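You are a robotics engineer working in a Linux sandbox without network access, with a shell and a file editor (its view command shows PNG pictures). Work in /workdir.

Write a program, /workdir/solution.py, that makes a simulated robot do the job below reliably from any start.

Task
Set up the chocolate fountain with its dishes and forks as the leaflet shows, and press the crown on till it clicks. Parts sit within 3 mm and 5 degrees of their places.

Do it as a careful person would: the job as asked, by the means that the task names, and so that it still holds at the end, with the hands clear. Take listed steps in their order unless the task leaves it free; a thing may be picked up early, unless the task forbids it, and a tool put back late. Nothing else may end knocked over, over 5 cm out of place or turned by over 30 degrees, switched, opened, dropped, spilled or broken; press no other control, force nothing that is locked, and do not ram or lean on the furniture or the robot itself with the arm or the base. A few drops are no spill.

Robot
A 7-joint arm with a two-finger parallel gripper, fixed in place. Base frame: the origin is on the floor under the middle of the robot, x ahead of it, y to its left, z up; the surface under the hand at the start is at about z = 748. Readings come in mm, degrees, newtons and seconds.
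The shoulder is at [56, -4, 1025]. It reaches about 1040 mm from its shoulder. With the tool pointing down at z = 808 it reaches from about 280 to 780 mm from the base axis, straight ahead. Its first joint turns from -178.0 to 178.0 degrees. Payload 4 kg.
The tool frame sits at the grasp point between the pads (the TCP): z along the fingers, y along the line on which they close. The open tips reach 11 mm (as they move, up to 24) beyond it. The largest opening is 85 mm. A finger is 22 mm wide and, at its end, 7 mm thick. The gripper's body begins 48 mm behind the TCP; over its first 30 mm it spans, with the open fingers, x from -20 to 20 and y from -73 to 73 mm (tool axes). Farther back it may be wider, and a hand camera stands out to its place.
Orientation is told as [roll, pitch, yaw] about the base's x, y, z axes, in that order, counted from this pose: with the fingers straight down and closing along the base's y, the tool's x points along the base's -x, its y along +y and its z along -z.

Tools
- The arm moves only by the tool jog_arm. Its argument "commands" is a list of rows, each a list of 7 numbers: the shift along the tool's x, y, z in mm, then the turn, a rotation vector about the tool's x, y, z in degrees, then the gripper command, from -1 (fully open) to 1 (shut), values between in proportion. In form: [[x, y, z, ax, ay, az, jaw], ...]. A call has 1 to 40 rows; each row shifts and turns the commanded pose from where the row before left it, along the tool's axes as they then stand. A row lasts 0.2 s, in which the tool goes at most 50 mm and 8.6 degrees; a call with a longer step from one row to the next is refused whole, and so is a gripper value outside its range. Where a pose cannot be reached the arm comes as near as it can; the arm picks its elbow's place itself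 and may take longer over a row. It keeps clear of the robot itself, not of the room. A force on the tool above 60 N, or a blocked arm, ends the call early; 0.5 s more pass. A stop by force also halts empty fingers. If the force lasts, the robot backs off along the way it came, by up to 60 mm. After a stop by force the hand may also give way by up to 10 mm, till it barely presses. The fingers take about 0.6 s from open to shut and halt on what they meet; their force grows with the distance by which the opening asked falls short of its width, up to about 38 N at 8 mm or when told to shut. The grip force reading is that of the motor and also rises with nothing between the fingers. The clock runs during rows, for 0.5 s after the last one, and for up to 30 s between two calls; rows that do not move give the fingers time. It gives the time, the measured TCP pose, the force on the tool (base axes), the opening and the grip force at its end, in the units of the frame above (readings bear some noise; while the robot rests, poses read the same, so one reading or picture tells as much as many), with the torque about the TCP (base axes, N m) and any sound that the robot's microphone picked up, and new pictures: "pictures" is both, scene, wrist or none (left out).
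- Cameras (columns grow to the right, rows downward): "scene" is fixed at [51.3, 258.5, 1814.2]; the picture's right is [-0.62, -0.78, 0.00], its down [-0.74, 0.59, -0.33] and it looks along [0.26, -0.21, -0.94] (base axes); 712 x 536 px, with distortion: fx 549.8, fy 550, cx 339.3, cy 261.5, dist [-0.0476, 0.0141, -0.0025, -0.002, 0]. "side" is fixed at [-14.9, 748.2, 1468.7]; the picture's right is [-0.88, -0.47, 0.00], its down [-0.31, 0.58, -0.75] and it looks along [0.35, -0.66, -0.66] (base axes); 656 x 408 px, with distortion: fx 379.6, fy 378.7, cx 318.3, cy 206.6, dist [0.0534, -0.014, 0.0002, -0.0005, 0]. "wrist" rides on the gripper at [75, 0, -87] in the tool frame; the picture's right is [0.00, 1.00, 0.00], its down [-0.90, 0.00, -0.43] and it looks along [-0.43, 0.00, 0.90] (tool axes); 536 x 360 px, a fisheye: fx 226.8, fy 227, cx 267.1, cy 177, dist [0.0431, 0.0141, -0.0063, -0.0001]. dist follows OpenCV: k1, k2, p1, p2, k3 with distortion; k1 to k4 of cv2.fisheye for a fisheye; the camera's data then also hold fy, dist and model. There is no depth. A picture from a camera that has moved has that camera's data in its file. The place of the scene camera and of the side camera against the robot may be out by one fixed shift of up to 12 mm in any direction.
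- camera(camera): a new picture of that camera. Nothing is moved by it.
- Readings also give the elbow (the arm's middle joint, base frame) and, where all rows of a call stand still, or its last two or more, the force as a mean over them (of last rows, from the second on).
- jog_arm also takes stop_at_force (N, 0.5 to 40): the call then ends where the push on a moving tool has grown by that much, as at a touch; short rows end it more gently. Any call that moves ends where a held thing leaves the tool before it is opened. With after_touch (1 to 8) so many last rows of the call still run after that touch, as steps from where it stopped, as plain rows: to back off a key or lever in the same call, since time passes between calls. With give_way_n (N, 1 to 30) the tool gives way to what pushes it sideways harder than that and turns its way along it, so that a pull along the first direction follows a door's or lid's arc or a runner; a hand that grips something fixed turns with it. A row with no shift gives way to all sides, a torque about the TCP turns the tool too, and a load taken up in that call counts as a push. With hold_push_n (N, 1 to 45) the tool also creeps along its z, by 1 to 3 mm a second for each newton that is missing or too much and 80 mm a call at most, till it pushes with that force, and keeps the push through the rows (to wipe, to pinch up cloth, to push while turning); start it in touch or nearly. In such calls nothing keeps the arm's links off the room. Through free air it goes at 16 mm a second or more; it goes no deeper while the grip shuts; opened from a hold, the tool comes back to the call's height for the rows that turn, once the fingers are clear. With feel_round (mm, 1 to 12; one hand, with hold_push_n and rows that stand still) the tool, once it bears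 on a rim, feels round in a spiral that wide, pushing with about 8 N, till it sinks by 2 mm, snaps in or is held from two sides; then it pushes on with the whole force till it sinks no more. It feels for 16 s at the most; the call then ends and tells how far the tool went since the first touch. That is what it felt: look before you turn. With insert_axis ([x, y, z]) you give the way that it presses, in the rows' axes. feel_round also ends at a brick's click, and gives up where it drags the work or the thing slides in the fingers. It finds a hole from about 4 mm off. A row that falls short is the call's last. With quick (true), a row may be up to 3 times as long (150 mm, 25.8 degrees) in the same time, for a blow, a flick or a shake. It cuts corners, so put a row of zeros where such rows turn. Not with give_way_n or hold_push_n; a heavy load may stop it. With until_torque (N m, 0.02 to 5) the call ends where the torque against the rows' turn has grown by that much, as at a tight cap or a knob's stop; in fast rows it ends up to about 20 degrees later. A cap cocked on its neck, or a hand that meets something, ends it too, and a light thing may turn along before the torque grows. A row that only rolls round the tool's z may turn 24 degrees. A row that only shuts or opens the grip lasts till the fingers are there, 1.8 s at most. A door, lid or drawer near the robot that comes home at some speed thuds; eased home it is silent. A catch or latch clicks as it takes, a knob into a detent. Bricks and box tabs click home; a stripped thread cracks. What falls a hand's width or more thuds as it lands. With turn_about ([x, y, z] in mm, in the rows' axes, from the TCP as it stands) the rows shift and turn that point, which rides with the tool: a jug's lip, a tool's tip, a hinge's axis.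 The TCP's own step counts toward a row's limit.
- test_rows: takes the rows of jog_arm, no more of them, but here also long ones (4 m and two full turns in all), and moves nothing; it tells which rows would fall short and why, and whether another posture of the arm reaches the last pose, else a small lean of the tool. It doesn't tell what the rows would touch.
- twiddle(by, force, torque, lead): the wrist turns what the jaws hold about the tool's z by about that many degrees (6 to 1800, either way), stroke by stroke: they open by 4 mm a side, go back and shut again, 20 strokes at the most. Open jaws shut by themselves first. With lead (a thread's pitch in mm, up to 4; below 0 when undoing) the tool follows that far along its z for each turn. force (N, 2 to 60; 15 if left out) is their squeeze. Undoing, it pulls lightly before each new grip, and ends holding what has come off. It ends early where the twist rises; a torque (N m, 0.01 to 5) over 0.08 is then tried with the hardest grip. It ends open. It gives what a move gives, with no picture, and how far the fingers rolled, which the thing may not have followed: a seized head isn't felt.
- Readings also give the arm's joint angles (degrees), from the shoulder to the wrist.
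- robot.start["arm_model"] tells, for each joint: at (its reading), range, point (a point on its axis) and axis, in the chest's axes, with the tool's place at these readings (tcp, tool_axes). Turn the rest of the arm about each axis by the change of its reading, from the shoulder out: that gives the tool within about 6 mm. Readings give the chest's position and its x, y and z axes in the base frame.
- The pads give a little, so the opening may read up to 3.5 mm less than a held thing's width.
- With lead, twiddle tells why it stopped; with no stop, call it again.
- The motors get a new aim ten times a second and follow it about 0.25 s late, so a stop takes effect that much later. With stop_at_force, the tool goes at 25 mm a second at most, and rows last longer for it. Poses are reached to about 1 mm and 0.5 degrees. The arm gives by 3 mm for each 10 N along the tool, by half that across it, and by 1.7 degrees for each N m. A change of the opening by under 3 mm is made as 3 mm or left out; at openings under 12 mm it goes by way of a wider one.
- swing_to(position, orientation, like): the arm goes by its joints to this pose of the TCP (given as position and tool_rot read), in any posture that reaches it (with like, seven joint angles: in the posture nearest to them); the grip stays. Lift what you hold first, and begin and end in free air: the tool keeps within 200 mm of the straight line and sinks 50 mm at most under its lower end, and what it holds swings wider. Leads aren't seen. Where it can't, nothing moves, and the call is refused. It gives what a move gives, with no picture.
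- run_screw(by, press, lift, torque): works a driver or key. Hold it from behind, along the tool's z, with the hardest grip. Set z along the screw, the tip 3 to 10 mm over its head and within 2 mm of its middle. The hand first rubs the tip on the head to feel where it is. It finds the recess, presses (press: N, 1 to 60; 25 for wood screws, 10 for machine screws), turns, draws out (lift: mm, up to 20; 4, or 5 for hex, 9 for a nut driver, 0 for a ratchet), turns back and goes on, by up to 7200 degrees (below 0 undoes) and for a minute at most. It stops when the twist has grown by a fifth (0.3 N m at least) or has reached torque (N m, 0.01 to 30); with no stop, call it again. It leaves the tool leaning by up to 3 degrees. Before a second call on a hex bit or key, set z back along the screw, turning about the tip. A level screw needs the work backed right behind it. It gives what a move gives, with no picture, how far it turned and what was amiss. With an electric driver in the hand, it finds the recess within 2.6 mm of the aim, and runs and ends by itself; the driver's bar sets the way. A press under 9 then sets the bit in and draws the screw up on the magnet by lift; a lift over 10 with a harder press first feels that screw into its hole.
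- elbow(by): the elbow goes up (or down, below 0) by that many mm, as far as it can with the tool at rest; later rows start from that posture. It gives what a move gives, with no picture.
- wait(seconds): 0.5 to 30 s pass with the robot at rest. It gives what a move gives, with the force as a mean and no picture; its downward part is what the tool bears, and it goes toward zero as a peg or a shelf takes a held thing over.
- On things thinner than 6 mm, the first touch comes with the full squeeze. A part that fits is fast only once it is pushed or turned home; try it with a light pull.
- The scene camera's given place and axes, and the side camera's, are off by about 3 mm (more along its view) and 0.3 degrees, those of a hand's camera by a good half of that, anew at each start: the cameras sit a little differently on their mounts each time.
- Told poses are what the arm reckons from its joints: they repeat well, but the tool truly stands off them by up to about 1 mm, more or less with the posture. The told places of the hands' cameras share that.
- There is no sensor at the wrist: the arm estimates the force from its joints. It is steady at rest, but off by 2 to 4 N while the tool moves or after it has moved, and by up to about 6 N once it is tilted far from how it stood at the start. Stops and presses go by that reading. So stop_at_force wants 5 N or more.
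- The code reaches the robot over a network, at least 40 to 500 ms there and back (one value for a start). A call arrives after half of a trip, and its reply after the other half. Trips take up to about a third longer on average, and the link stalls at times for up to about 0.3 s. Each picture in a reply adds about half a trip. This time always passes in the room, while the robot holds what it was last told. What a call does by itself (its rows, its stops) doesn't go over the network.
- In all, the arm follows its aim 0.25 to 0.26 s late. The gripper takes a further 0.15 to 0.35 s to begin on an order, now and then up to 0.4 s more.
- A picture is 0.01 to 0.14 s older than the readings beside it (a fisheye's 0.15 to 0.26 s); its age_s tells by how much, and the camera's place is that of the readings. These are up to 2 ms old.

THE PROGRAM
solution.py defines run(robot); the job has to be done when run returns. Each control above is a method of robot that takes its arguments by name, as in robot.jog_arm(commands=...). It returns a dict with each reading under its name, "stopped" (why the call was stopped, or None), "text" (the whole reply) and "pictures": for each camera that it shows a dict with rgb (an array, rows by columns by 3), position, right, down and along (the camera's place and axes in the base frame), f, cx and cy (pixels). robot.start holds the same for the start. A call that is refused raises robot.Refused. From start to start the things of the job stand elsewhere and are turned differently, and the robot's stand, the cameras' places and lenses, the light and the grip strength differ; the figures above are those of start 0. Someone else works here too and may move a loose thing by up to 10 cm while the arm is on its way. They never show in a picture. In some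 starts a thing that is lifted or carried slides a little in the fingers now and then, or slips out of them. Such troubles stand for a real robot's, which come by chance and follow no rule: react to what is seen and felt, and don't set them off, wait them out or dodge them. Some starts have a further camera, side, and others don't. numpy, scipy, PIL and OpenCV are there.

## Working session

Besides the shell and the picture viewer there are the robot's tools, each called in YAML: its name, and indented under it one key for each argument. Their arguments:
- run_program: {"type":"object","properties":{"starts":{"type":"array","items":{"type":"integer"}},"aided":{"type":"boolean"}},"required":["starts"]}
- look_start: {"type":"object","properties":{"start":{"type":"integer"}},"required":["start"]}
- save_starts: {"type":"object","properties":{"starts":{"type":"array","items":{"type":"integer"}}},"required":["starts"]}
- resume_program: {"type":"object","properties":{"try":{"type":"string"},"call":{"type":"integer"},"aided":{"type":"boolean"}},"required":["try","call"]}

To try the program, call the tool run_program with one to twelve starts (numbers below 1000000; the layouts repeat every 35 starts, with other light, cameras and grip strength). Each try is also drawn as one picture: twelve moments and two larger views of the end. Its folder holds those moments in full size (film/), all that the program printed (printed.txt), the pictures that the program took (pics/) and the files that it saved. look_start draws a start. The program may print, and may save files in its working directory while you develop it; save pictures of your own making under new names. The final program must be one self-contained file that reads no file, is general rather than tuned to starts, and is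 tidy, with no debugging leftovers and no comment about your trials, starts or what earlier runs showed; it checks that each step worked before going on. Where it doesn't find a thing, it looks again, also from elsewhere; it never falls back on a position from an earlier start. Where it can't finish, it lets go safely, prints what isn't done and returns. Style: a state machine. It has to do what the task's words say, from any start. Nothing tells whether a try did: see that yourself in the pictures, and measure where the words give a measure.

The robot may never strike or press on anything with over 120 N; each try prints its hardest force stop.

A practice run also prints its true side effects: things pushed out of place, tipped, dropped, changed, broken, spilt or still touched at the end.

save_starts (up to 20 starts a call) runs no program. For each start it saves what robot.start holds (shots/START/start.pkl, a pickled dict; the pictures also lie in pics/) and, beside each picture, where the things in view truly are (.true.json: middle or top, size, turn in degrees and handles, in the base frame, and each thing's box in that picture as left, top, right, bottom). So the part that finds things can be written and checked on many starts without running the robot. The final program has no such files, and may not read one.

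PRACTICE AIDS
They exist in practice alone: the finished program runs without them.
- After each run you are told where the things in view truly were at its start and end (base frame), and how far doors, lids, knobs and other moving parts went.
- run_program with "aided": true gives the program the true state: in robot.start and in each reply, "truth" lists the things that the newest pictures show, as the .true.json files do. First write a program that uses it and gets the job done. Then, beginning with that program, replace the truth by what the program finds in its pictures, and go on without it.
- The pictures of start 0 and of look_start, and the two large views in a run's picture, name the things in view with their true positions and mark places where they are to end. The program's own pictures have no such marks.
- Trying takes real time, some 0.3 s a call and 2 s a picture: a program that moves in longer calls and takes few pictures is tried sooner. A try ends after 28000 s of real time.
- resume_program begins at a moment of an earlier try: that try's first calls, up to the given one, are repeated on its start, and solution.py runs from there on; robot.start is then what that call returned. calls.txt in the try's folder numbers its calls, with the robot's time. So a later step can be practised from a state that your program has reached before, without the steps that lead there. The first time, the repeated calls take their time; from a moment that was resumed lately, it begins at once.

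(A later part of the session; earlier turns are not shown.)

run_program:
  starts: [144,158,126,127,128,129]
  aided: true

```text
start 144: the program ran to its end; ended at 1363 s after 697 calls; force stops 0; side effects: fount strawberry on the floor; picture: runs/017_start144/film.png
truly, at the start (base frame, mm): chocolate fountain base middle [335.0, 530.0, 786.0], turned -45.0 degrees; fountain basin middle [115.0, 847.0, 775.0], turned -45.0 degrees; spiral auger middle [618.0, 389.0, 825.0], turned -45.0 degrees; fountain tower middle [554.0, 453.0, 828.0], turned -45.0 degrees; large fountain tier middle [103.0, 651.0, 776.0], turned -45.0 degrees; middle fountain tier middle [-78.0, 762.0, 771.0], turned -34.0 degrees; small fountain tier middle [233.0, 756.0, 773.0], turned -45.0 degrees; strawberry dish middle [432.0, 197.0, 768.0], turned 82.0 degrees; marshmallow dish middle [384.0, 317.0, 780.0], turned 61.0 degrees; banana dish middle [550.0, 181.0, 780.0], turned -45.0 degrees; fudge dish middle [457.0, 274.0, 780.0], turned -45.0 degrees; blue dipping fork middle [621.0, 252.0, 814.0], turned -45.0 degrees; green dipping fork middle [528.0, 345.0, 814.0], turned -45.0 degrees; orange dipping fork middle [481.0, 392.0, 814.0], turned -45.0 degrees; purple dipping fork middle [574.0, 298.0, 814.0], turned -45.0 degrees; fountain crown middle [682.0, 325.0, 772.0], turned -45.0 degrees
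truly, at the end (base frame, mm): chocolate fountain base middle [335.0, 530.0, 786.0], turned -45.0 degrees; fountain basin middle [364.0, 559.0, 819.0], turned -76.0 degrees; spiral auger middle [364.0, 559.0, 873.0], turned -22.0 degrees; fountain tower middle [364.0, 559.0, 876.0], turned -52.0 degrees; large fountain tier middle [364.0, 559.0, 854.0], turned -75.0 degrees; middle fountain tier middle [364.0, 560.0, 886.0], turned -97.0 degrees; small fountain tier middle [364.0, 560.0, 917.0], turned -59.0 degrees; strawberry dish middle [298.0, 96.0, 20.0], turned 80.0 degrees; marshmallow dish middle [251.0, 492.0, 776.0], turned 5.0 degrees; banana dish middle [296.0, 447.0, 776.0], turned 37.0 degrees; fudge dish middle [342.0, 402.0, 776.0], turned -30.0 degrees; blue dipping fork middle [250.0, 598.0, 816.0], turned -12.0 degrees; green dipping fork middle [303.0, 650.0, 816.0], turned 3.0 degrees; orange dipping fork middle [455.0, 498.0, 816.0], turned -37.0 degrees; purple dipping fork middle [403.0, 446.0, 816.0], turned -25.0 degrees; fountain crown middle [364.0, 559.0, 948.0], turned -8.0 degrees
DROP crown [  59.7 -389.3   42.1] tilt 0.0
The crown has left the fingers.
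DROP strawberry dish [-207.2 -303.9  107.9] tilt 0.0
The strawberry dish has left the fingers.
DROP green fork [ -35.5 -266.5  236.5] tilt 0.0
The green fork has left the fingers.
Not done: the strawberry dish is not in place.

start 158: the program ran to its end; ended at 1202 s after 707 calls; force stops 0; side effects: none; picture: runs/017_start158/film.png
truly, at the start (base frame, mm): chocolate fountain base middle [229.0, 495.0, 786.0], turned -45.0 degrees; fountain basin middle [24.0, 799.0, 775.0], turned -45.0 degrees; spiral auger middle [512.0, 354.0, 825.0], turned -45.0 degrees; fountain tower middle [448.0, 417.0, 828.0], turned -45.0 degrees; large fountain tier middle [11.0, 602.0, 776.0], turned -45.0 degrees; middle fountain tier middle [-101.0, 700.0, 775.0], turned -45.0 degrees; small fountain tier middle [141.0, 707.0, 773.0], turned -45.0 degrees; strawberry dish middle [438.0, 91.0, 780.0], turned 139.0 degrees; marshmallow dish middle [304.0, 286.0, 780.0], turned -45.0 degrees; banana dish middle [332.0, 159.0, 774.0], turned -120.0 degrees; fudge dish middle [351.0, 239.0, 780.0], turned -45.0 degrees; blue dipping fork middle [515.0, 217.0, 814.0], turned -45.0 degrees; green dipping fork middle [421.0, 310.0, 814.0], turned -45.0 degrees; orange dipping fork middle [375.0, 357.0, 814.0], turned -45.0 degrees; purple dipping fork middle [468.0, 263.0, 814.0], turned -45.0 degrees; fountain crown middle [575.0, 290.0, 772.0], turned -45.0 degrees
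truly, at the end (base frame, mm): chocolate fountain base middle [229.0, 495.0, 786.0], turned -45.0 degrees; fountain basin middle [257.0, 523.0, 819.0], turned -74.0 degrees; spiral auger middle [257.0, 523.0, 873.0], turned -13.0 degrees; fountain tower middle [257.0, 522.0, 876.0], turned -23.0 degrees; large fountain tier middle [257.0, 522.0, 854.0], turned -67.0 degrees; middle fountain tier middle [257.0, 523.0, 886.0], turned -78.0 degrees; small fountain tier middle [257.0, 523.0, 917.0], turned -60.0 degrees; strawberry dish middle [101.0, 503.0, 776.0], turned -156.0 degrees; marshmallow dish middle [273.0, 433.0, 783.0], turned 16.0 degrees; banana dish middle [190.0, 412.0, 776.0], turned -60.0 degrees; fudge dish middle [236.0, 366.0, 776.0], turned 32.0 degrees; blue dipping fork middle [144.0, 563.0, 816.0], turned 15.0 degrees; green dipping fork middle [196.0, 615.0, 816.0], turned -7.0 degrees; orange dipping fork middle [349.0, 463.0, 816.0], turned -30.0 degrees; purple dipping fork middle [297.0, 410.0, 816.0], turned -103.0 degrees; fountain crown middle [257.0, 522.0, 948.0], turned 2.0 degrees
DROP basin [ 31.4 359.1 102.3] tilt 0.1
The basin has left the fingers.
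DROP marshmallow dish [-113.5  -60.9   72.5] tilt 0.3
The marshmallow dish has left the fingers.
DROP purple fork [ -31.1 -274.3   95.2] tilt 1.0
The purple fork has left the fingers.
The purple fork cannot be gripped where it lies.
Not done: the marshmallow dish is not in place.

start 126: the program ran to its end; ended at 978 s after 624 calls; force stops 0; side effects: none; picture: runs/017_start126/film.png
truly, at the start (base frame, mm): chocolate fountain base middle [300.0, 354.0, 786.0], turned -45.0 degrees; fountain basin middle [94.0, 658.0, 775.0], turned -45.0 degrees; spiral auger middle [583.0, 212.0, 825.0], turned -45.0 degrees; fountain tower middle [519.0, 276.0, 828.0], turned -45.0 degrees; large fountain tier middle [82.0, 461.0, 776.0], turned -45.0 degrees; middle fountain tier middle [-30.0, 559.0, 775.0], turned -45.0 degrees; small fountain tier middle [212.0, 566.0, 773.0], turned -45.0 degrees; strawberry dish middle [468.0, 51.0, 780.0], turned -45.0 degrees; marshmallow dish middle [336.0, 138.0, 780.0], turned -83.0 degrees; banana dish middle [515.0, 4.0, 780.0], turned -45.0 degrees; fudge dish middle [421.0, 98.0, 780.0], turned -45.0 degrees; blue dipping fork middle [585.0, 75.0, 814.0], turned -45.0 degrees; green dipping fork middle [492.0, 168.0, 814.0], turned -45.0 degrees; orange dipping fork middle [445.0, 215.0, 814.0], turned -45.0 degrees; purple dipping fork middle [539.0, 122.0, 814.0], turned -45.0 degrees; fountain crown middle [646.0, 149.0, 772.0], turned -45.0 degrees
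truly, at the end (base frame, mm): chocolate fountain base middle [300.0, 354.0, 786.0], turned -45.0 degrees; fountain basin middle [329.0, 382.0, 819.0], turned -85.0 degrees; spiral auger middle [328.0, 382.0, 873.0], turned -15.0 degrees; fountain tower middle [328.0, 382.0, 876.0], turned -19.0 degrees; large fountain tier middle [328.0, 382.0, 854.0], turned -83.0 degrees; middle fountain tier middle [329.0, 383.0, 886.0], turned -91.0 degrees; small fountain tier middle [328.0, 382.0, 917.0], turned -78.0 degrees; strawberry dish middle [171.0, 361.0, 776.0], turned 47.0 degrees; marshmallow dish middle [215.0, 315.0, 776.0], turned -121.0 degrees; banana dish middle [262.0, 271.0, 776.0], turned 71.0 degrees; fudge dish middle [307.0, 225.0, 776.0], turned 8.0 degrees; blue dipping fork middle [572.0, 279.0, 768.0], turned 160.0 degrees; green dipping fork middle [267.0, 474.0, 816.0], turned 0.0 degrees; orange dipping fork middle [420.0, 321.0, 816.0], turned -33.0 degrees; purple dipping fork middle [368.0, 269.0, 816.0], turned -22.0 degrees; fountain crown middle [328.0, 382.0, 948.0], turned -16.0 degrees
DROP basin [ 30.2 358.   42.5] tilt 0.3
The basin has left the fingers.
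DROP strawberry dish [-103.9 -277.5  146.7] tilt 0.2
The strawberry dish has left the fingers.
DROP blue fork [  19.2 -242.9  246.4] tilt 0.2
The blue fork has left the fingers.
The blue fork cannot be gripped where it lies.
The blue fork cannot be gripped where it lies.
The blue fork cannot be gripped where it lies.
The blue fork cannot be gripped where it lies.
The blue fork cannot be gripped where it lies.
Not done: the blue fork is not in place.

start 127: the program ran to its end; ended at 1081 s after 627 calls; force stops 0; side effects: none; picture: runs/017_start127/film.png
truly, at the start (base frame, mm): chocolate fountain base middle [229.0, 424.0, 786.0], turned -45.0 degrees; fountain basin middle [13.0, 726.0, 775.0], turned -46.0 degrees; spiral auger middle [512.0, 283.0, 825.0], turned -45.0 degrees; fountain tower middle [448.0, 347.0, 828.0], turned -45.0 degrees; large fountain tier middle [-3.0, 530.0, 776.0], turned -46.0 degrees; middle fountain tier middle [-113.0, 629.0, 775.0], turned -46.0 degrees; small fountain tier middle [129.0, 633.0, 773.0], turned -46.0 degrees; strawberry dish middle [416.0, 72.0, 780.0], turned -107.0 degrees; marshmallow dish middle [304.0, 215.0, 780.0], turned -45.0 degrees; banana dish middle [322.0, 94.0, 768.0], turned 125.0 degrees; fudge dish middle [351.0, 168.0, 780.0], turned -45.0 degrees; blue dipping fork middle [515.0, 146.0, 814.0], turned -45.0 degrees; green dipping fork middle [421.0, 239.0, 814.0], turned -45.0 degrees; orange dipping fork middle [375.0, 286.0, 814.0], turned -45.0 degrees; purple dipping fork middle [468.0, 193.0, 814.0], turned -45.0 degrees; fountain crown middle [575.0, 219.0, 772.0], turned -45.0 degrees
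truly, at the end (base frame, mm): chocolate fountain base middle [229.0, 424.0, 786.0], turned -45.0 degrees; fountain basin middle [257.0, 452.0, 819.0], turned -69.0 degrees; spiral auger middle [257.0, 452.0, 873.0], turned -8.0 degrees; fountain tower middle [257.0, 451.0, 876.0], turned 7.0 degrees; large fountain tier middle [257.0, 451.0, 854.0], turned -75.0 degrees; middle fountain tier middle [257.0, 451.0, 886.0], turned -76.0 degrees; small fountain tier middle [257.0, 451.0, 917.0], turned -64.0 degrees; strawberry dish middle [100.0, 432.0, 776.0], turned -18.0 degrees; marshmallow dish middle [145.0, 387.0, 776.0], turned 30.0 degrees; banana dish middle [191.0, 341.0, 776.0], turned -153.0 degrees; fudge dish middle [237.0, 296.0, 776.0], turned 23.0 degrees; blue dipping fork middle [144.0, 492.0, 816.0], turned 23.0 degrees; green dipping fork middle [196.0, 544.0, 816.0], turned -1.0 degrees; orange dipping fork middle [349.0, 392.0, 816.0], turned -38.0 degrees; purple dipping fork middle [297.0, 340.0, 816.0], turned -21.0 degrees; fountain crown middle [257.0, 451.0, 948.0], turned -45.0 degrees
DROP small tier [ 36.1 218.4 222.4] tilt 0.2
The small tier has left the fingers.
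DROP strawberry dish [-138.7 -359.   177.5] tilt 0.3
The strawberry dish has left the fingers.
DROP purple fork [ -35.8 -332.9   80.8] tilt 0.2
The purple fork has left the fingers.
The fountain is set up.

start 128: the program ran to its end; ended at 999 s after 606 calls; force stops 0; side effects: none; picture: runs/017_start128/film.png
truly, at the start (base frame, mm): chocolate fountain base middle [264.0, 460.0, 786.0], turned -45.0 degrees; fountain basin middle [35.0, 772.0, 775.0], turned -42.0 degrees; spiral auger middle [547.0, 318.0, 825.0], turned -45.0 degrees; fountain tower middle [484.0, 382.0, 828.0], turned -45.0 degrees; large fountain tier middle [32.0, 575.0, 776.0], turned -42.0 degrees; middle fountain tier middle [-85.0, 667.0, 775.0], turned -42.0 degrees; small fountain tier middle [157.0, 686.0, 773.0], turned -42.0 degrees; strawberry dish middle [433.0, 157.0, 780.0], turned -45.0 degrees; marshmallow dish middle [339.0, 250.0, 780.0], turned -45.0 degrees; banana dish middle [479.0, 36.0, 775.0], turned 88.0 degrees; fudge dish middle [386.0, 204.0, 780.0], turned -45.0 degrees; blue dipping fork middle [550.0, 181.0, 814.0], turned -45.0 degrees; green dipping fork middle [457.0, 275.0, 814.0], turned -45.0 degrees; orange dipping fork middle [410.0, 321.0, 814.0], turned -45.0 degrees; purple dipping fork middle [503.0, 228.0, 814.0], turned -45.0 degrees; fountain crown middle [611.0, 255.0, 772.0], turned -45.0 degrees
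truly, at the end (base frame, mm): chocolate fountain base middle [264.0, 460.0, 786.0], turned -45.0 degrees; fountain basin middle [293.0, 487.0, 819.0], turned -60.0 degrees; spiral auger middle [292.0, 487.0, 873.0], turned -10.0 degrees; fountain tower middle [293.0, 487.0, 876.0], turned 3.0 degrees; large fountain tier middle [292.0, 486.0, 854.0], turned -65.0 degrees; middle fountain tier middle [293.0, 487.0, 886.0], turned -79.0 degrees; small fountain tier middle [293.0, 487.0, 917.0], turned -58.0 degrees; strawberry dish middle [136.0, 468.0, 776.0], turned 45.0 degrees; marshmallow dish middle [182.0, 421.0, 776.0], turned -98.0 degrees; banana dish middle [226.0, 377.0, 776.0], turned -131.0 degrees; fudge dish middle [272.0, 331.0, 776.0], turned 23.0 degrees; blue dipping fork middle [179.0, 528.0, 816.0], turned 8.0 degrees; green dipping fork middle [232.0, 580.0, 816.0], turned 0.0 degrees; orange dipping fork middle [385.0, 427.0, 816.0], turned -58.0 degrees; purple dipping fork middle [332.0, 375.0, 816.0], turned -25.0 degrees; fountain crown middle [293.0, 487.0, 948.0], turned 0.0 degrees
DROP crown [  61.  -390.3   42.7] tilt 0.1
The crown has left the fingers.
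DROP strawberry dish [ -89.  -229.8  146.9] tilt 0.1
The strawberry dish has left the fingers.
DROP green fork [ -34.7 -267.3   80.1] tilt 0.0
The green fork has left the fingers.
The fountain is set up.

start 129: the program ran to its end; ended at 918 s after 587 calls; force stops 0; side effects: none; picture: runs/017_start129/film.png
truly, at the start (base frame, mm): chocolate fountain base middle [335.0, 460.0, 786.0], turned -45.0 degrees; fountain basin middle [118.0, 763.0, 775.0], turned -43.0 degrees; spiral auger middle [618.0, 318.0, 825.0], turned -45.0 degrees; fountain tower middle [554.0, 382.0, 828.0], turned -45.0 degrees; large fountain tier middle [114.0, 566.0, 776.0], turned -43.0 degrees; middle fountain tier middle [-31.0, 617.0, 775.0], turned 16.0 degrees; small fountain tier middle [239.0, 676.0, 773.0], turned -43.0 degrees; strawberry dish middle [419.0, 185.0, 780.0], turned 20.0 degrees; marshmallow dish middle [382.0, 256.0, 780.0], turned -122.0 degrees; banana dish middle [541.0, 82.0, 780.0], turned 143.0 degrees; fudge dish middle [459.0, 100.0, 774.0], turned 128.0 degrees; blue dipping fork middle [621.0, 181.0, 814.0], turned -45.0 degrees; green dipping fork middle [527.0, 275.0, 814.0], turned -45.0 degrees; orange dipping fork middle [481.0, 321.0, 814.0], turned -45.0 degrees; purple dipping fork middle [574.0, 228.0, 814.0], turned -45.0 degrees; fountain crown middle [682.0, 255.0, 772.0], turned -45.0 degrees
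truly, at the end (base frame, mm): chocolate fountain base middle [335.0, 460.0, 786.0], turned -45.0 degrees; fountain basin middle [363.0, 489.0, 819.0], turned -65.0 degrees; spiral auger middle [363.0, 488.0, 873.0], turned -14.0 degrees; fountain tower middle [362.0, 488.0, 876.0], turned -23.0 degrees; large fountain tier middle [362.0, 488.0, 854.0], turned -70.0 degrees; middle fountain tier middle [363.0, 489.0, 886.0], turned -22.0 degrees; small fountain tier middle [362.0, 488.0, 917.0], turned -57.0 degrees; strawberry dish middle [206.0, 467.0, 776.0], turned 92.0 degrees; marshmallow dish middle [252.0, 422.0, 776.0], turned -168.0 degrees; banana dish middle [297.0, 376.0, 776.0], turned -120.0 degrees; fudge dish middle [342.0, 332.0, 776.0], turned 149.0 degrees; blue dipping fork middle [250.0, 528.0, 816.0], turned 8.0 degrees; green dipping fork middle [526.0, 427.0, 754.0], turned -45.0 degrees; orange dipping fork middle [455.0, 427.0, 816.0], turned -36.0 degrees; purple dipping fork middle [403.0, 375.0, 816.0], turned -23.0 degrees; fountain crown middle [362.0, 488.0, 948.0], turned -8.0 degrees
DROP large tier [-121.7  230.8  160.4] tilt 0.0
The large tier has left the fingers.
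DROP strawberry dish [-175.4 -252.    81.6] tilt 0.0
The strawberry dish has left the fingers.
DROP green fork [  15.6 -134.3  229.3] tilt 0.1
The green fork has left the fingers.
The green fork cannot be gripped where it lies.
The green fork cannot be gripped where it lies.
The green fork cannot be gripped where it lies.
The green fork cannot be gripped where it lies.
The green fork cannot be gripped where it lies.
The green fork cannot be gripped where it lies.
Not done: the green fork is not in place.
```

```bash
cd /workdir && wc -l src/*.py && cat mk.sh && cat src/p5_job.py
```

```text
  121 src/p0_head.py
  162 src/p1_arm.py
  252 src/p2_shapes.py
  450 src/p3_vision.py
  227 src/p4_plan.py
  470 src/p5_job.py
 1682 total
#!/bin/bash
cd /workdir; cat src/p[0-9]_*.py > solution.py; for f in "$@"; do cat dev/$f.py >> solution.py; done; python -m py_compile solution.py && echo built

# ---------------------------------------------------------------- the job

class State(Enum):
    FIND_TRAY = auto()
    SURVEY = auto()
    NEXT_PART = auto()
    FIND_PART = auto()
    TAKE = auto()
    CARRY = auto()
    SET_DOWN = auto()
    INSERT = auto()
    CHECK = auto()
    PRESS_CROWN = auto()
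    FINAL_CHECK = auto()
    LEAVE_PART = auto()
    FINISH = auto()
    DONE = auto()


PART_SEEN, PART_PLAIN, TRAY_SEEN = 0.36, 0.46, 0.36
MOST_ATTEMPTS = 8
CROWN_PART = PART_NAMED["crown"]
SURVEY_ORDER = (BASIN, LARGE_TIER, MIDDLE_TIER, SMALL_TIER, TOWER, DISH, FORK, CROWN, AUGER)


class Job:
    """Each state is a method of the same name that does its step, checks it, and names the next state."""

    def __init__(self, robot):
        self.robot = robot
        self.arm = Arm(robot)
        self.table = Table()
        self.planner = Planner(self.arm.model, self.table)
        self.mount = np.zeros(6)
        self.attempts = dict.fromkeys(PARTS, 0)
        self.left_out = set()
        self.clicked = False
        self.part = self.plan = self.hold = self.imprint = self.spin = None
        self.failed_plans = []
        self.part_views = []

    def run(self):
        state = State.FIND_TRAY
        while state is not State.DONE:
            try:
                state = getattr(self, state.name.lower())()
            except self.robot.Refused as refusal:
                print(f"A call was refused during {state.name}: {refusal}")
                self.arm.aim = self.arm.pose
                state = State.DONE if state is State.FINISH else State.FINISH

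    # moving and looking

    def holding(self):
        return self.hold is not None and abs(self.arm.opening - self.part.grip_width) < 6

    def travel(self, goal):
        """Takes the hand, and what it holds, over everything to the goal."""
        arm, points, lowest = self.arm, hand_points(self.arm.opening), TABLE_Z + 60
        empty = self.hold is None
        if not empty:
            points = np.vstack([points, self.hold.world(self.part.shape.hull)])
        elif flat_distance(arm.pose.origin, goal.origin) > 200:
            lowest = TABLE_Z + 165
        step = 40 if empty else 25
        for _ in range(3):
            over, down = self.planner.route(arm.aim, goal, points, lowest, empty)
            if arm.follow(over, step):
                arm.lift_elbow()
                if not down or arm.follow(down, 22):
                    return True
                if arm.is_blocked():
                    arm.follow([pose for pose in down[::-1] if pose.origin[2] > arm.aim.origin[2]] + over[-1:], 15)
                    return False
            if not empty and not self.holding():
                return False
            if arm.is_blocked():
                lowest += 80
            else:
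                self.unwind()
        return False

    def rise(self, height):
        arm = self.arm
        arm.follow([self.planner.raised(arm.aim, level) for level in np.linspace(arm.aim.origin[2], height, 5)])

    def unwind(self):
        """Puts the arm back in its usual posture, high over the table."""
        arm = self.arm
        height = TABLE_Z + 300 + (0 if self.hold is None else self.part.shape.height)
        self.rise(height)
        bearing, radius = arm.model.bearing(arm.aim.origin), np.clip(arm.model.radius(arm.aim.origin), 380, 600)
        arm.swing(Pose(arm.model.column + radius * heading(bearing) + height * UP, hand_axes(bearing, 15)))

    def look(self):
        picture = self.robot.camera(camera="wrist")["pictures"]["wrist"]
        return View(picture, self.arm.pose, self.arm.opening, self.mount)

    def views_of(self, target, distance, directions):
        """Pictures of the target, one for each (side, twist, lean) from which it can be looked at."""
        if self.arm.opening < 80:
            self.arm.grip(85)
        views = []
        for direction in directions:
            pose = self.planner.viewpoint(target, distance, *direction)
            if pose is not None and self.travel(pose):
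                views.append(self.look())
        return views

    def part_pictures(self, part, pose):
        shape = part.shape
        return self.views_of(pose.world(shape.middle), 150 + shape.height / 2 + shape.radius / 2,
                             [(20, 0, 12), (-20, 0, 12)])

    def update_tray(self, views):
        """Measures the tray anew, wherever it has been moved to; tells whether it shows."""
        table = self.table
        held = [] if self.hold is None else [(self.part.shape, views[0].tool.carrying(self.hold))]
        clear = [view.behind(held + table.assembled()) for view in views]
        pose = fit(TRAY, table.tray, clear, level(1.5, 0.7, 0.3))
        score = agreement(TRAY, pose, clear)
        if score < TRAY_SEEN:
            clear = [view.behind(held) for view in views]
            yaws = azimuth(table.tray.turn[:, 0]) + np.arange(-32, 33, 4)
            _, pose = search_tray(clear, tiles(table.tray.at_height(TABLE_Z).origin, 115), yaws)
            known, table.tray = table.tray, pose
            score = agreement(TRAY, pose, [view.behind(table.assembled()) for view in clear])
            table.tray = known
        if score >= TRAY_SEEN:
            table.tray = pose
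        return score >= TRAY_SEEN

    def survey_views(self):
        return [view for y in (450, 300, 150, 0, -150, -300, -450)
                for view in self.views_of(self.table.tray.world([-70, y, 20]), 330, [(0, 0, 12)])]

    def table_tiles(self):
        frame, model = self.table.frame, self.arm.model
        return [place for place in tiles(frame.at_height(TABLE_Z).origin, 700)
                if -280 < frame.local(place)[0] < 220 and abs(frame.local(place)[1]) < 535 and model.radius(place) < 930]

    def search(self, part, views, places, kinds=(standing, fallen)):
        """The score and pose of the part round the places; it is sought in one kind of stance after the other."""
        results = []
        for stances in kinds:
            guesses = scan_parts([part], views, places, stances(part))[part]
            results.append(pick_out(part, guesses, views, self.table.credit))
            if results[-1][0] > PART_PLAIN:
                break
        return max(results, key=lambda result: result[0])

    def notice_moves(self, views):
        """Notes anew the things that could be in the way of gripping the part; tells whether one has moved."""
        table, moved = self.table, False
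        centre = table.loose[self.part].origin
        others = [(part, pose) for part, pose in table.loose.items()
                  if part is not self.part and not part.stand and flat_distance(pose.origin, centre) < 220]
        for part, pose in others:
            if likeness(part, pose, views) > PART_SEEN:
                continue
            places = [place for place in tiles(pose.at_height(TABLE_Z).origin, 105) if flat_distance(place, centre) < 130]
            score, seen = self.search(part, views, places, [standing])
            if score > PART_PLAIN and flat_distance(seen.origin, pose.origin) > 15:
                table.note(part, seen)
                moved = True
        return moved

    def let_go(self):
        """Opens the fingers and takes them up past the part."""
        arm, part = self.arm, self.part
        arm.grip(self.planner.release_opening(part))
        top = max(part.entry - part.seat[2], 0) + part.shape.height - part.grip_band[0] + 20
        self.hold = None
        arm.move(arm.aim.shifted(way_up(arm.aim) * top), step=15)

    def lost(self):
        print(f"The {self.part.name} has left the fingers.")
        self.table.loose[self.part] = self.arm.pose.carrying(self.hold)
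        self.hold = None
        self.arm.move(self.arm.aim.shifted(40 * UP))
        return State.FIND_PART

    def look_while_holding(self):
        """Measures how the part sits in the fingers; gives the picture."""
        view = self.look()
        _, self.hold = measure_held(self.part, self.imprint, self.hold, view)
        return view

    # the states

    def find_tray(self):
        arm, model = self.arm, self.arm.model
        start = model.bearing(arm.pose.origin)
        for bearing in (30, 70, -10, start, -50, 110, 45, 0):
            arm.swing(Pose(model.column + 420 * heading(bearing) + (TABLE_Z + 380) * UP, hand_axes(bearing, 20)))
            view = self.look()
            score, tray = search_tray([view], drum_spots(view), np.arange(0, 360, 4))
            if score < TRAY_SEEN - 0.06:
                continue
            self.table.frame = self.table.tray = tray
            for _ in range(3):
                views = self.views_of(self.table.tray.world([-20, 0, 60]), 220, [(0, -60, 5), (0, 0, 35), (0, 60, 5)])
                trays = [self.table.tray for view in views if self.update_tray([view])]
                if len(trays) == 3 and all(flat_distance(tray.origin, trays[0].origin) < 12 for tray in trays):
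                    self.table.tray, self.mount = calibrate(views, trays)
                    return State.SURVEY
        print("The fountain's base is not to be seen.")
        return State.FINISH

    def survey(self):
        views, places = self.survey_views(), self.table_tiles()
        self.update_tray(clearest(views, self.table.tray.origin, 2))
        for shape in SURVEY_ORDER:
            parts = [part for part in PARTS if part.shape is shape]
            guesses = scan_parts(parts, views, places, standing(parts[0]))
            for part in parts:
                score, pose = pick_out(part, guesses[part], views, self.table.credit)
                if score > PART_SEEN - 0.05:
                    self.table.note(part, pose)
        return State.NEXT_PART

    def next_part(self):
        if CROWN_PART in self.table.placed and not self.clicked and CROWN_PART not in self.left_out:
            return State.PRESS_CROWN
        waiting = [part for part in PARTS if part not in self.table.placed and part not in self.left_out]
        if not waiting:
            return State.FINAL_CHECK
        self.part, self.failed_plans = waiting[0], []
        if abs(self.arm.reply["joint angles"][4]) > 120:
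            self.unwind()
        return State.FIND_PART

    def find_part(self):
        part, table = self.part, self.table
        self.attempts[part] += 1
        if self.attempts[part] > MOST_ATTEMPTS:
            return State.LEAVE_PART
        guess = table.loose.get(part)
        if guess is not None:
            views = self.part_pictures(part, guess)
            score, pose = measure(part, guess, views) if len(views) > 1 else (0, None)
            if score > PART_SEEN and table.possible(part, pose):
                table.note(part, pose)
                self.part_views = views
                self.notice_moves(views)
                return State.TAKE
            below = guess.world(part.shape.middle) * [1, 1, 0] + TABLE_Z * UP
            views = self.views_of(below + 20 * UP, 280, [(-15, 0, 15), (0, 0, 0), (15, 0, 15)])
            table.misses.append((part, table.loose.pop(part)))
            score, pose = self.search(part, views, tiles(below, 150))
        if guess is None or score <= PART_SEEN:
            score, pose = self.search(part, self.survey_views(), self.table_tiles())
        if score > PART_SEEN - 0.08:
            table.loose[part] = pose
        return State.FIND_PART

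    def take(self):
        arm, part, table = self.arm, self.part, self.table
        plan = self.plan = self.planner.taking(part, self.failed_plans)
        if plan is None:
            print(f"The {part.name} cannot be gripped where it lies.")
            return State.FIND_PART
        pose, hold = table.loose[part], part.hold(plan.lean)
        tool = tool_for(pose, plan.spin, hold)
        up = way_up(tool)
        rise = ((pose.world(part.shape.hull) - tool.world([0, 0, fingertip_reach(plan.opening)])) @ up).max() + 16
        arm.grip(plan.opening)
        if not self.travel(tool.shifted(up * rise)):
            self.failed_plans.append(plan)
            return State.FIND_PART
        view = self.look()
        _, seen = measure(part, pose, self.part_views + [view])
        if (likeness(part, seen, [view]) < 0.7 * PART_SEEN or angle_between(seen.axis, pose.axis) > 8
                or self.notice_moves([view])):
            return State.FIND_PART
        seen = grounded(part, Pose(seen.origin, rotation(np.degrees(np.cross(pose.axis, seen.axis))) @ pose.turn))
        tool = tool_for(seen, plan.spin, hold)
        arm.settle(tool.shifted(up * rise))
        arm.feel_to(tool)
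        if np.linalg.norm(arm.pose.origin - tool.origin) < 4:
            at_grip = arm.pose
            arm.grip(0)
            self.hold = at_grip.relative(seen.carrying(Pose(np.zeros(3), rotation([0, 0, plan.spin]))))
            self.hold.origin[1] = 0
            if self.holding():
                view = self.look()
                if pose.tilt > 1:
                    _, self.hold = fit_held(part, part.shape, self.hold, view, 1, 2)
                self.imprint = Imprint(part.shape, view.tool.carrying(self.hold), view)
                del table.loose[part]
                arm.move(arm.aim.shifted(up * (65 if part.shape is FORK else 30)), step=10)
                return State.CARRY if self.holding() else self.lost()
            self.hold = None
            arm.grip(plan.opening)
        print(f"The fingers missed the {part.name}.")
        self.failed_plans.append(plan)
        arm.move(tool.shifted(up * (rise + 20)), step=15)
        return State.FIND_PART

    def carry(self):
        part, table, spot = self.part, self.table, self.plan.spot
        for _ in range(4):
            cost, self.spin = self.planner.placing(part, self.hold, spot)
            if cost == np.inf:
                break
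            target = table.seat(part).at_height(TABLE_Z + max(part.entry + 14, 65)) if spot is None else Pose(spot + 50 * UP)
            goal = tool_for(target, self.spin, self.hold)
            arrived = self.travel(goal)
            if not self.holding():
                return self.lost()
            view = self.look_while_holding()
            if spot is not None:
                return State.SET_DOWN
            if arrived and self.update_tray([view]):
                if flat_distance(tool_for(table.seat(part), self.spin, self.hold).origin, goal.origin) < 15:
                    return State.INSERT
            else:
                self.arm.move(self.arm.aim.shifted(80 * UP), step=25)
                self.update_tray([self.look()])
        return self.put_aside()

    def put_aside(self):
        """Chooses a spot for a part that cannot go onto its seat as it is held."""
        spots = [(self.planner.placing(self.part, self.hold, spot), spot) for spot in self.planner.free_spots(self.part)]
        (cost, self.spin), self.plan.spot = min(spots + [((np.inf, None), None)], key=lambda item: item[0][0])
        return State.LEAVE_PART if cost == np.inf else State.SET_DOWN

    def set_down(self):
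        arm, part, spot = self.arm, self.part, Pose(self.plan.spot)
        self.travel(tool_for(spot.shifted(25 * UP), self.spin, self.hold))
        arm.feel_to(tool_for(spot.shifted(-20 * UP), self.spin, self.hold), 6)
        if not self.holding():
            return self.lost()
        self.table.loose[part] = spot
        self.let_go()
        return State.FIND_PART

    def insert(self):
        arm, part, table = self.arm, self.part, self.table

        def tool_at(height, offset=np.zeros(3)):
            return tool_for(table.seat(part).at_height(TABLE_Z + height), self.spin, self.hold).shifted(offset)

        def foot_height():
            return arm.pose.carrying(self.hold).origin[2] - TABLE_Z

        arm.feel_to(tool_at(part.entry + 7))
        if self.holding():
            self.update_tray([self.look_while_holding()])
        centre, height, trials = np.zeros(3), part.entry + 5, iter(FEEL_PATTERN)
        offset, deepest = centre, np.inf
        while self.holding() and offset is not None:
            arm.settle(tool_at(height, offset))
            arm.feel_to(tool_at(part.seat[2] - 12, offset))
            reached = foot_height()
            if reached < part.seat[2] + part.seat_tolerance:
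                break
            if reached < deepest - 3:
                centre, deepest, trials = offset, reached, iter(FEEL_PATTERN)
            height = reached + 3
            arm.move(tool_at(height, offset))
            offset = next((centre + trial for trial in trials), None)
        if not self.holding():
            return self.lost()
        if offset is None:
            arm.settle(tool_at(height, centre))
            arm.feel_to(tool_at(part.seat[2] - 12, centre), 6)
        self.table.loose[part] = arm.pose.carrying(self.hold)
        self.let_go()
        return State.CHECK

    def seated(self, part, views):
        """The part's pose if the views show it on its seat, else None."""
        def on_seat(pose):
            error = pose.world(part.shape.middle) - seat.world(part.shape.middle)
            return np.linalg.norm(error[:2]) < 3 and abs(error[2]) < 3.5 and pose.tilt < 5

        seat = self.table.seat(part)
        snug = fit(part.shape, seat, views, level(0.8, 0.6))
        snug_score = likeness(part, snug, views)
        free_score, free = measure(part, seat, views)
        rather_elsewhere = free_score > snug_score + 0.1 and not on_seat(free)
        return snug if snug_score > 0.7 * PART_SEEN and on_seat(snug) and not rather_elsewhere else None

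    def confirm(self, part):
        """Looks closely whether the part is on its seat, and notes what it finds."""
        table = self.table
        table.placed[part] = table.tray.relative(table.seat(part))
        views = self.part_pictures(part, table.seat(part))
        for more in ([], [(0, 50, 5), (0, -50, 5)]):
            views += self.views_of(table.seat(part).world(part.shape.middle), 200, more)
            if not views:
                continue
            self.update_tray(views)
            pose = self.seated(part, views)
            if pose is not None:
                table.placed[part] = table.tray.relative(pose)
                table.loose.pop(part, None)
                return True
        table.loose.setdefault(part, table.seat(part))
        del table.placed[part]
        print(f"The {part.name} is not seated.")
        return False

    def check(self):
        return State.NEXT_PART if self.confirm(self.part) else State.FIND_PART

    def press_crown(self):
        arm, table = self.arm, self.table
        crown = table.tray.carrying(table.placed[CROWN_PART])
        floor = crown.world([0, 0, 13])
        touching = Pose(floor + fingertip_reach(0) * UP, hand_axes(arm.model.bearing(floor), 0))
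        arm.grip(0)
        if self.travel(touching.shifted(30 * UP)) and arm.settle(touching.shifted(16 * UP)):
            arm.feel_to(touching.shifted(-12 * UP), 6)
            for force in (20, 33, 45, 45):
                arm.stay(8, hold_push_n=force)
                self.clicked = "heard" in arm.reply
                if self.clicked:
                    break
            arm.aim = arm.pose
        for _ in range(3):
            arm.move(touching.shifted(45 * UP), step=15)
            if arm.is_at(touching.shifted(45 * UP)):
                break
        self.attempts[CROWN_PART] += not self.clicked
        if self.attempts[CROWN_PART] > MOST_ATTEMPTS:
            self.left_out.add(CROWN_PART)
        print("The crown has clicked." if self.clicked else "The crown has not clicked.")
        return State.NEXT_PART

    def final_check(self):
        table = self.table
        views = [view for x, y in ((-40, 90), (-110, 0), (-40, -90))
                 for view in self.views_of(table.tray.world([x, y, 50]), 240, [(0, 0, 20)])]
        self.update_tray(views)
        doubtful = [part for part in table.placed if not part.in_fountain and self.seated(
            part, clearest(views, table.seat(part).world(part.shape.middle), 2)) is None]
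        return State.FINISH if all([self.confirm(part) for part in doubtful]) else State.NEXT_PART

    def leave_part(self):
        """Gives the part up, with the parts of the fountain that go on top of it."""
        self.put_down_safely()
        self.left_out.add(self.part)
        if self.part.in_fountain:
            self.left_out.update(part for part in PARTS[PARTS.index(self.part):] if part.in_fountain)
        return State.NEXT_PART

    def put_down_safely(self):
        if self.holding():
            self.arm.feel_to(self.arm.aim.at_height(TABLE_Z + 25), 6)
            self.let_go()
        self.hold = None

    def finish(self):
        self.put_down_safely()
        self.rise(TABLE_Z + 300)
        undone = [f"the {part.name} is not in place" for part in PARTS if part not in self.table.placed]
        undone += [] if self.clicked else ["the crown has not clicked"]
        print("Not done: " + "; ".join(undone) + "." if undone else "The fountain is set up.")
        return State.DONE


FEEL_PATTERN = [radius * heading(angle) for radius, angles in ((1.2, (0, 180, 90, 270)), (1.9, (45, 225, 135, 315)),
                                                               (2.8, range(0, 360, 45))) for angle in angles]


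def run(robot):
    Job(robot).run()
```

```bash
cd /workdir && cat src/p4_plan.py
```

```text
# ---------------------------------------------------------------- what is where

class Table:
    """What is known of the things on the table."""

    # Boxes that the hand stays out of: beyond the table's ends, where chairs stand, and round the leaflet.
    KEEP_OUT = (((-135, 530, -50), (900, 900, 250)), ((-135, -900, -50), (900, -530, 250)),
                ((200, -260, 0), (600, 260, 240)))

    def __init__(self):
        self.frame = None  # the tray's pose as first seen, in which KEEP_OUT is given
        self.tray = None
        self.loose = {}    # part: its pose where it was last seen
        self.placed = {}   # part: its pose in the tray's frame
        self.stands = {}   # part: the pose of the tube or peg that it came on
        self.spots = {}    # part: a flat place where it was seen standing
        self.misses = []   # (part, pose) for each close look that did not show the part

    def note(self, part, pose):
        self.loose[part] = pose
        if pose.tilt < 1 and not self.over_tray(pose.origin, part.shape.radius):
            if part.stand:
                self.stands[part] = pose
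            else:
                self.spots.setdefault(part, pose.origin)

    def over_tray(self, point, margin=0.0):
        x, y, _ = self.tray.local(point)
        low, high = TRAY.CORNERS.min(0) - margin, TRAY.CORNERS.max(0) + margin
        return low[0] < x < high[0] and low[1] < y < high[1]

    def seat(self, part):
        """Where the part is to end; a part that goes onto another is centred on that one."""
        place = np.array(part.seat, float)
        carrier = PART_NAMED.get(part.centred_on)
        if carrier in self.placed:
            place[:2] = self.placed[carrier].world([0, 0, carrier.shape.height])[:2]
        return Pose(self.tray.world(place))

    def assembled(self, without=None):
        return [(part.shape, self.tray.carrying(pose)) for part, pose in self.placed.items() if part is not without]

    def solids(self, without=None):
        return ([(shape, self.tray.carrying(Pose(place))) for shape, place in TRAY.members if shape is not TRAY.RECESS]
                + self.assembled(without) + [(part.stand, pose) for part, pose in self.stands.items()]
                + [(part.shape, pose) for part, pose in self.loose.items() if part is not without])

    def clearance(self, points, without=None):
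        """How near the points come to any known thing."""
        low, high, nearest = points.min(0), points.max(0), float(RoundShape.MARGIN)
        for shape, pose in self.solids(without):
            middle = pose.world(shape.middle)
            if np.linalg.norm(middle - np.clip(middle, low, high)) < np.hypot(shape.radius, shape.height / 2) + nearest:
                nearest = min(nearest, shape.distance(pose.local(points)))
        local = self.frame.local(points)
        return min(nearest, *(np.linalg.norm(local - np.clip(local, *box), axis=1).min() for box in self.KEEP_OUT))

    def possible(self, part, pose):
        """Whether the part could be lying there: over the table, on something, and not inside another thing."""
        lowest = pose.world(part.shape.hull)[:, 2].min() - TABLE_Z
        middle = pose.world(part.shape.middle)
        x, y, _ = self.frame.local(middle)
        if abs(y) > 520 or x < -265 or (x > 135 and abs(y) < 240):
            return False
        if not -6 < lowest < (205 if self.over_tray(middle) else 22):
            return False
        for shape, other in self.solids(part):
            if shape is part.stand or other.tilt > 45 or pose.tilt > 45 or lowest > 30:
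                continue
            if flat_distance(middle, other.world(shape.middle)) < 0.65 * (shape.radius + part.shape.radius):
                return False
        return True

    def credit(self, part, pose):
        """From 0 to 1: how credible the pose is, which is less where the part has been looked for in vain."""
        doubts = sum(missed is part and np.linalg.norm(where.origin - pose.origin) < 15 for missed, where in self.misses)
        return self.possible(part, pose) * 0.8 ** doubts


# ---------------------------------------------------------------- planning

@dataclass
class Plan:
    """How a part is taken, and whether it then goes to its seat or is first set down upright at a spot."""
    lean: float
    spin: float
    opening: float
    spot: np.ndarray = None


def tool_for(pose, spin, hold):
    """The tool's pose when the held part is in `pose`, with the hand turned by `spin` about the part's axis."""
    turn = pose.turn @ rotation([0, 0, spin]) @ hold.turn.T
    return Pose(pose.origin - turn @ hold.origin, turn)


def way_up(tool):
    """Upward, but along the pads' faces."""
    closing = tool.turn[:, 1]
    return unit(UP - closing * closing[2])


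class Planner:
    """Chooses poses of the hand that the arm reaches and that keep clear of the things."""

    SPINS = np.arange(-180, 180, 7.5)
    VIEW_CHANGES = sorted(product(range(0, 200, 20), (0, -10, 10, -20, 20, -35, 30), (0, -30, 30, -60, 60)),
                          key=lambda change: change[0] + 0.5 * abs(change[1]) + abs(change[2]))

    def __init__(self, model, table):
        self.model, self.table = model, table

    def awkwardness(self, tool):
        _, lean, roll = hand_angles(tool.turn)
        twist = self.model.twist(tool)
        if abs(twist) > 150 or abs(roll) > 35 or abs(lean) > 68:
            return np.inf
        return (twist / 70) ** 2 + (roll / 20) ** 2 + (max(abs(lean) - 35, 0) / 15) ** 2

    def tightness(self, part, tool, opening, floor, rise):
        """The cost of going down to the tool's pose with the fingers at this opening, and up again."""
        up = way_up(tool)
        opened, shut = (tool.world(hand_points(width)) for width in (opening, part.grip_width))
        if min(opened[:, 2].min(), shut[:, 2].min()) < floor + 0.5:
            return np.inf
        room = self.table.clearance(np.vstack([shut] + [opened + up * step for step in (0, 12, 25, 45, 70, 100)]), part)
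        if room < 1.5 or not self.model.reaches(tool, tool.shifted(up * rise)):
            return np.inf
        return (max(14 - room, 0) / 5) ** 2

    @staticmethod
    def cheapest(options, extra_cost):
        """The (cost, option) that is cheapest once its extra cost, which is slow to reckon, is added."""
        best = (np.inf, None)
        for cost, option in sorted(options, key=lambda item: item[0]):
            if cost >= best[0]:
                break
            best = min(best, (cost + extra_cost(option), option), key=lambda item: item[0])
        return best

    def release_opening(self, part):
        return part.grip_width + 10

    def placing(self, part, hold, spot=None):
        """The cost of putting the part, so held, on its seat or on the spot, and the hand's spin for it."""
        target = self.table.seat(part) if spot is None else Pose(spot)
        floor = TABLE_Z + TRAY.TOP if spot is None else spot[2]
        rise = max(part.entry - part.seat[2] + 20, 70) if spot is None else 70
        return self.cheapest(
            [(self.awkwardness(tool_for(target, spin, hold)), spin) for spin in self.SPINS],
            lambda spin: self.tightness(part, tool_for(target, spin, hold), self.release_opening(part), floor, rise))

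    def free_spots(self, part):
        ring = circle(part.shape.radius, 15, 24)[0]
        return [spot for owner, spot in self.table.spots.items()
                if owner.shape.radius >= part.shape.radius
                and self.table.clearance(np.vstack([spot + share * ring for share in (0.3, 0.7, 1)]), part) > 12]

    def delivery(self, part, lean):
        """The cost of going on with the part held at this lean, and the spot where it is set down, if any."""
        best, least, most = part.leans
        hold, ways = part.hold(lean), [(np.inf, None)]
        if least <= lean <= most:
            ways.append((((lean - best) / 15) ** 2 + self.placing(part, hold)[0], None))
        if not part.stand and self.table.loose[part].tilt > 1 and ways[-1][0] > 12:
            ways += [(12 + self.placing(part, hold, spot)[0], spot) for spot in self.free_spots(part)]
        return min(ways, key=lambda way: way[0])

    def taking(self, part, avoided):
        """The best plan for the part where it lies, unlike those to be avoided; None if there is none."""
        pose, deliveries, options = self.table.loose[part], {}, []
        floor = pose.world(part.shape.hull)[:, 2].min() - 0.5
        for lean in range(-65, 66, 5):
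            for spin in self.SPINS:
                cost = self.awkwardness(tool_for(pose, spin, part.hold(lean))) + min(((lean - part.leans[0]) / 15) ** 2, 12)
                cost += sum(6 for plan in avoided if abs(wrapped(plan.spin - spin)) < 20)
                options += [(cost + (8 - margin) / 3, Plan(lean, spin, min(part.grip_width + 2 * margin, 85)))
                            for margin in (8, 4.5)]

        def extra_cost(plan):
            if plan.lean not in deliveries:
                deliveries[plan.lean] = self.delivery(part, plan.lean)
            cost, plan.spot = deliveries[plan.lean]
            if cost == np.inf:
                return cost
            tool = tool_for(pose, plan.spin, part.hold(plan.lean))
            cost -= min(((plan.lean - part.leans[0]) / 15) ** 2, 12)
            return cost + self.tightness(part, tool, plan.opening, floor, 110)

        return self.cheapest(options, extra_cost)[1]

    def viewpoint(self, target, distance, side=0.0, twist=0.0, lean=15.0):
        """A tool pose that has the target near the picture's middle, `side` degrees to its right."""
        hand = hand_points(85)
        sight = unit(np.array([-0.36, np.tan(np.radians(side)), 0.93]))
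        for farther, tilted, turned in self.VIEW_CHANGES:
            turn = hand_axes(self.model.bearing(target) + twist + turned, lean + tilted)
            tool = Pose(target - turn @ ((distance + farther) * sight + CAMERA_IN_TOOL), turn)
            points = tool.world(hand)
            if points[:, 2].min() > TABLE_Z + 75 and self.table.clearance(points) > 20 and self.model.wrist_bent(tool):
                return tool
        return None

    def raised(self, pose, height):
        """The pose taken up to the height, and toward the middle of the arm's reach if need be."""
        if height <= pose.origin[2]:
            return pose
        inward = np.sign(500 - self.model.radius(pose.origin)) * heading(self.model.bearing(pose.origin))
        choices = (pose.at_height(height).shifted(step * inward) for step in range(0, 200, 15))
        return next((choice for choice in choices if self.model.reaches(choice)), pose.at_height(height))

    def route(self, start, end, points, lowest, easy):
        """The way up and round the column, and the way down to the end.

        The points (tool frame) go clear of things and above `lowest`; an easy way also keeps the wrist bent.
        """
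        for height in min(start.origin[2], end.origin[2]) + np.arange(0, 330, 15):
            first, last = self.raised(start, height), self.raised(end, height)
            arc = [first, *self.model.arc(first, last)]
            swept = np.vstack([pose.world(points) for pose in arc])
            if swept[:, 2].min() < lowest or self.table.clearance(swept) < 18:
                continue
            if not easy or height > TABLE_Z + 300 or all(self.model.wrist_bent(pose) for pose in arc[::2]):
                break
        up, down = ([self.raised(pose, level) for level in np.arange(pose.origin[2], height, 39)] for pose in (start, end))
        return up[1:] + arc, down[::-1]
```

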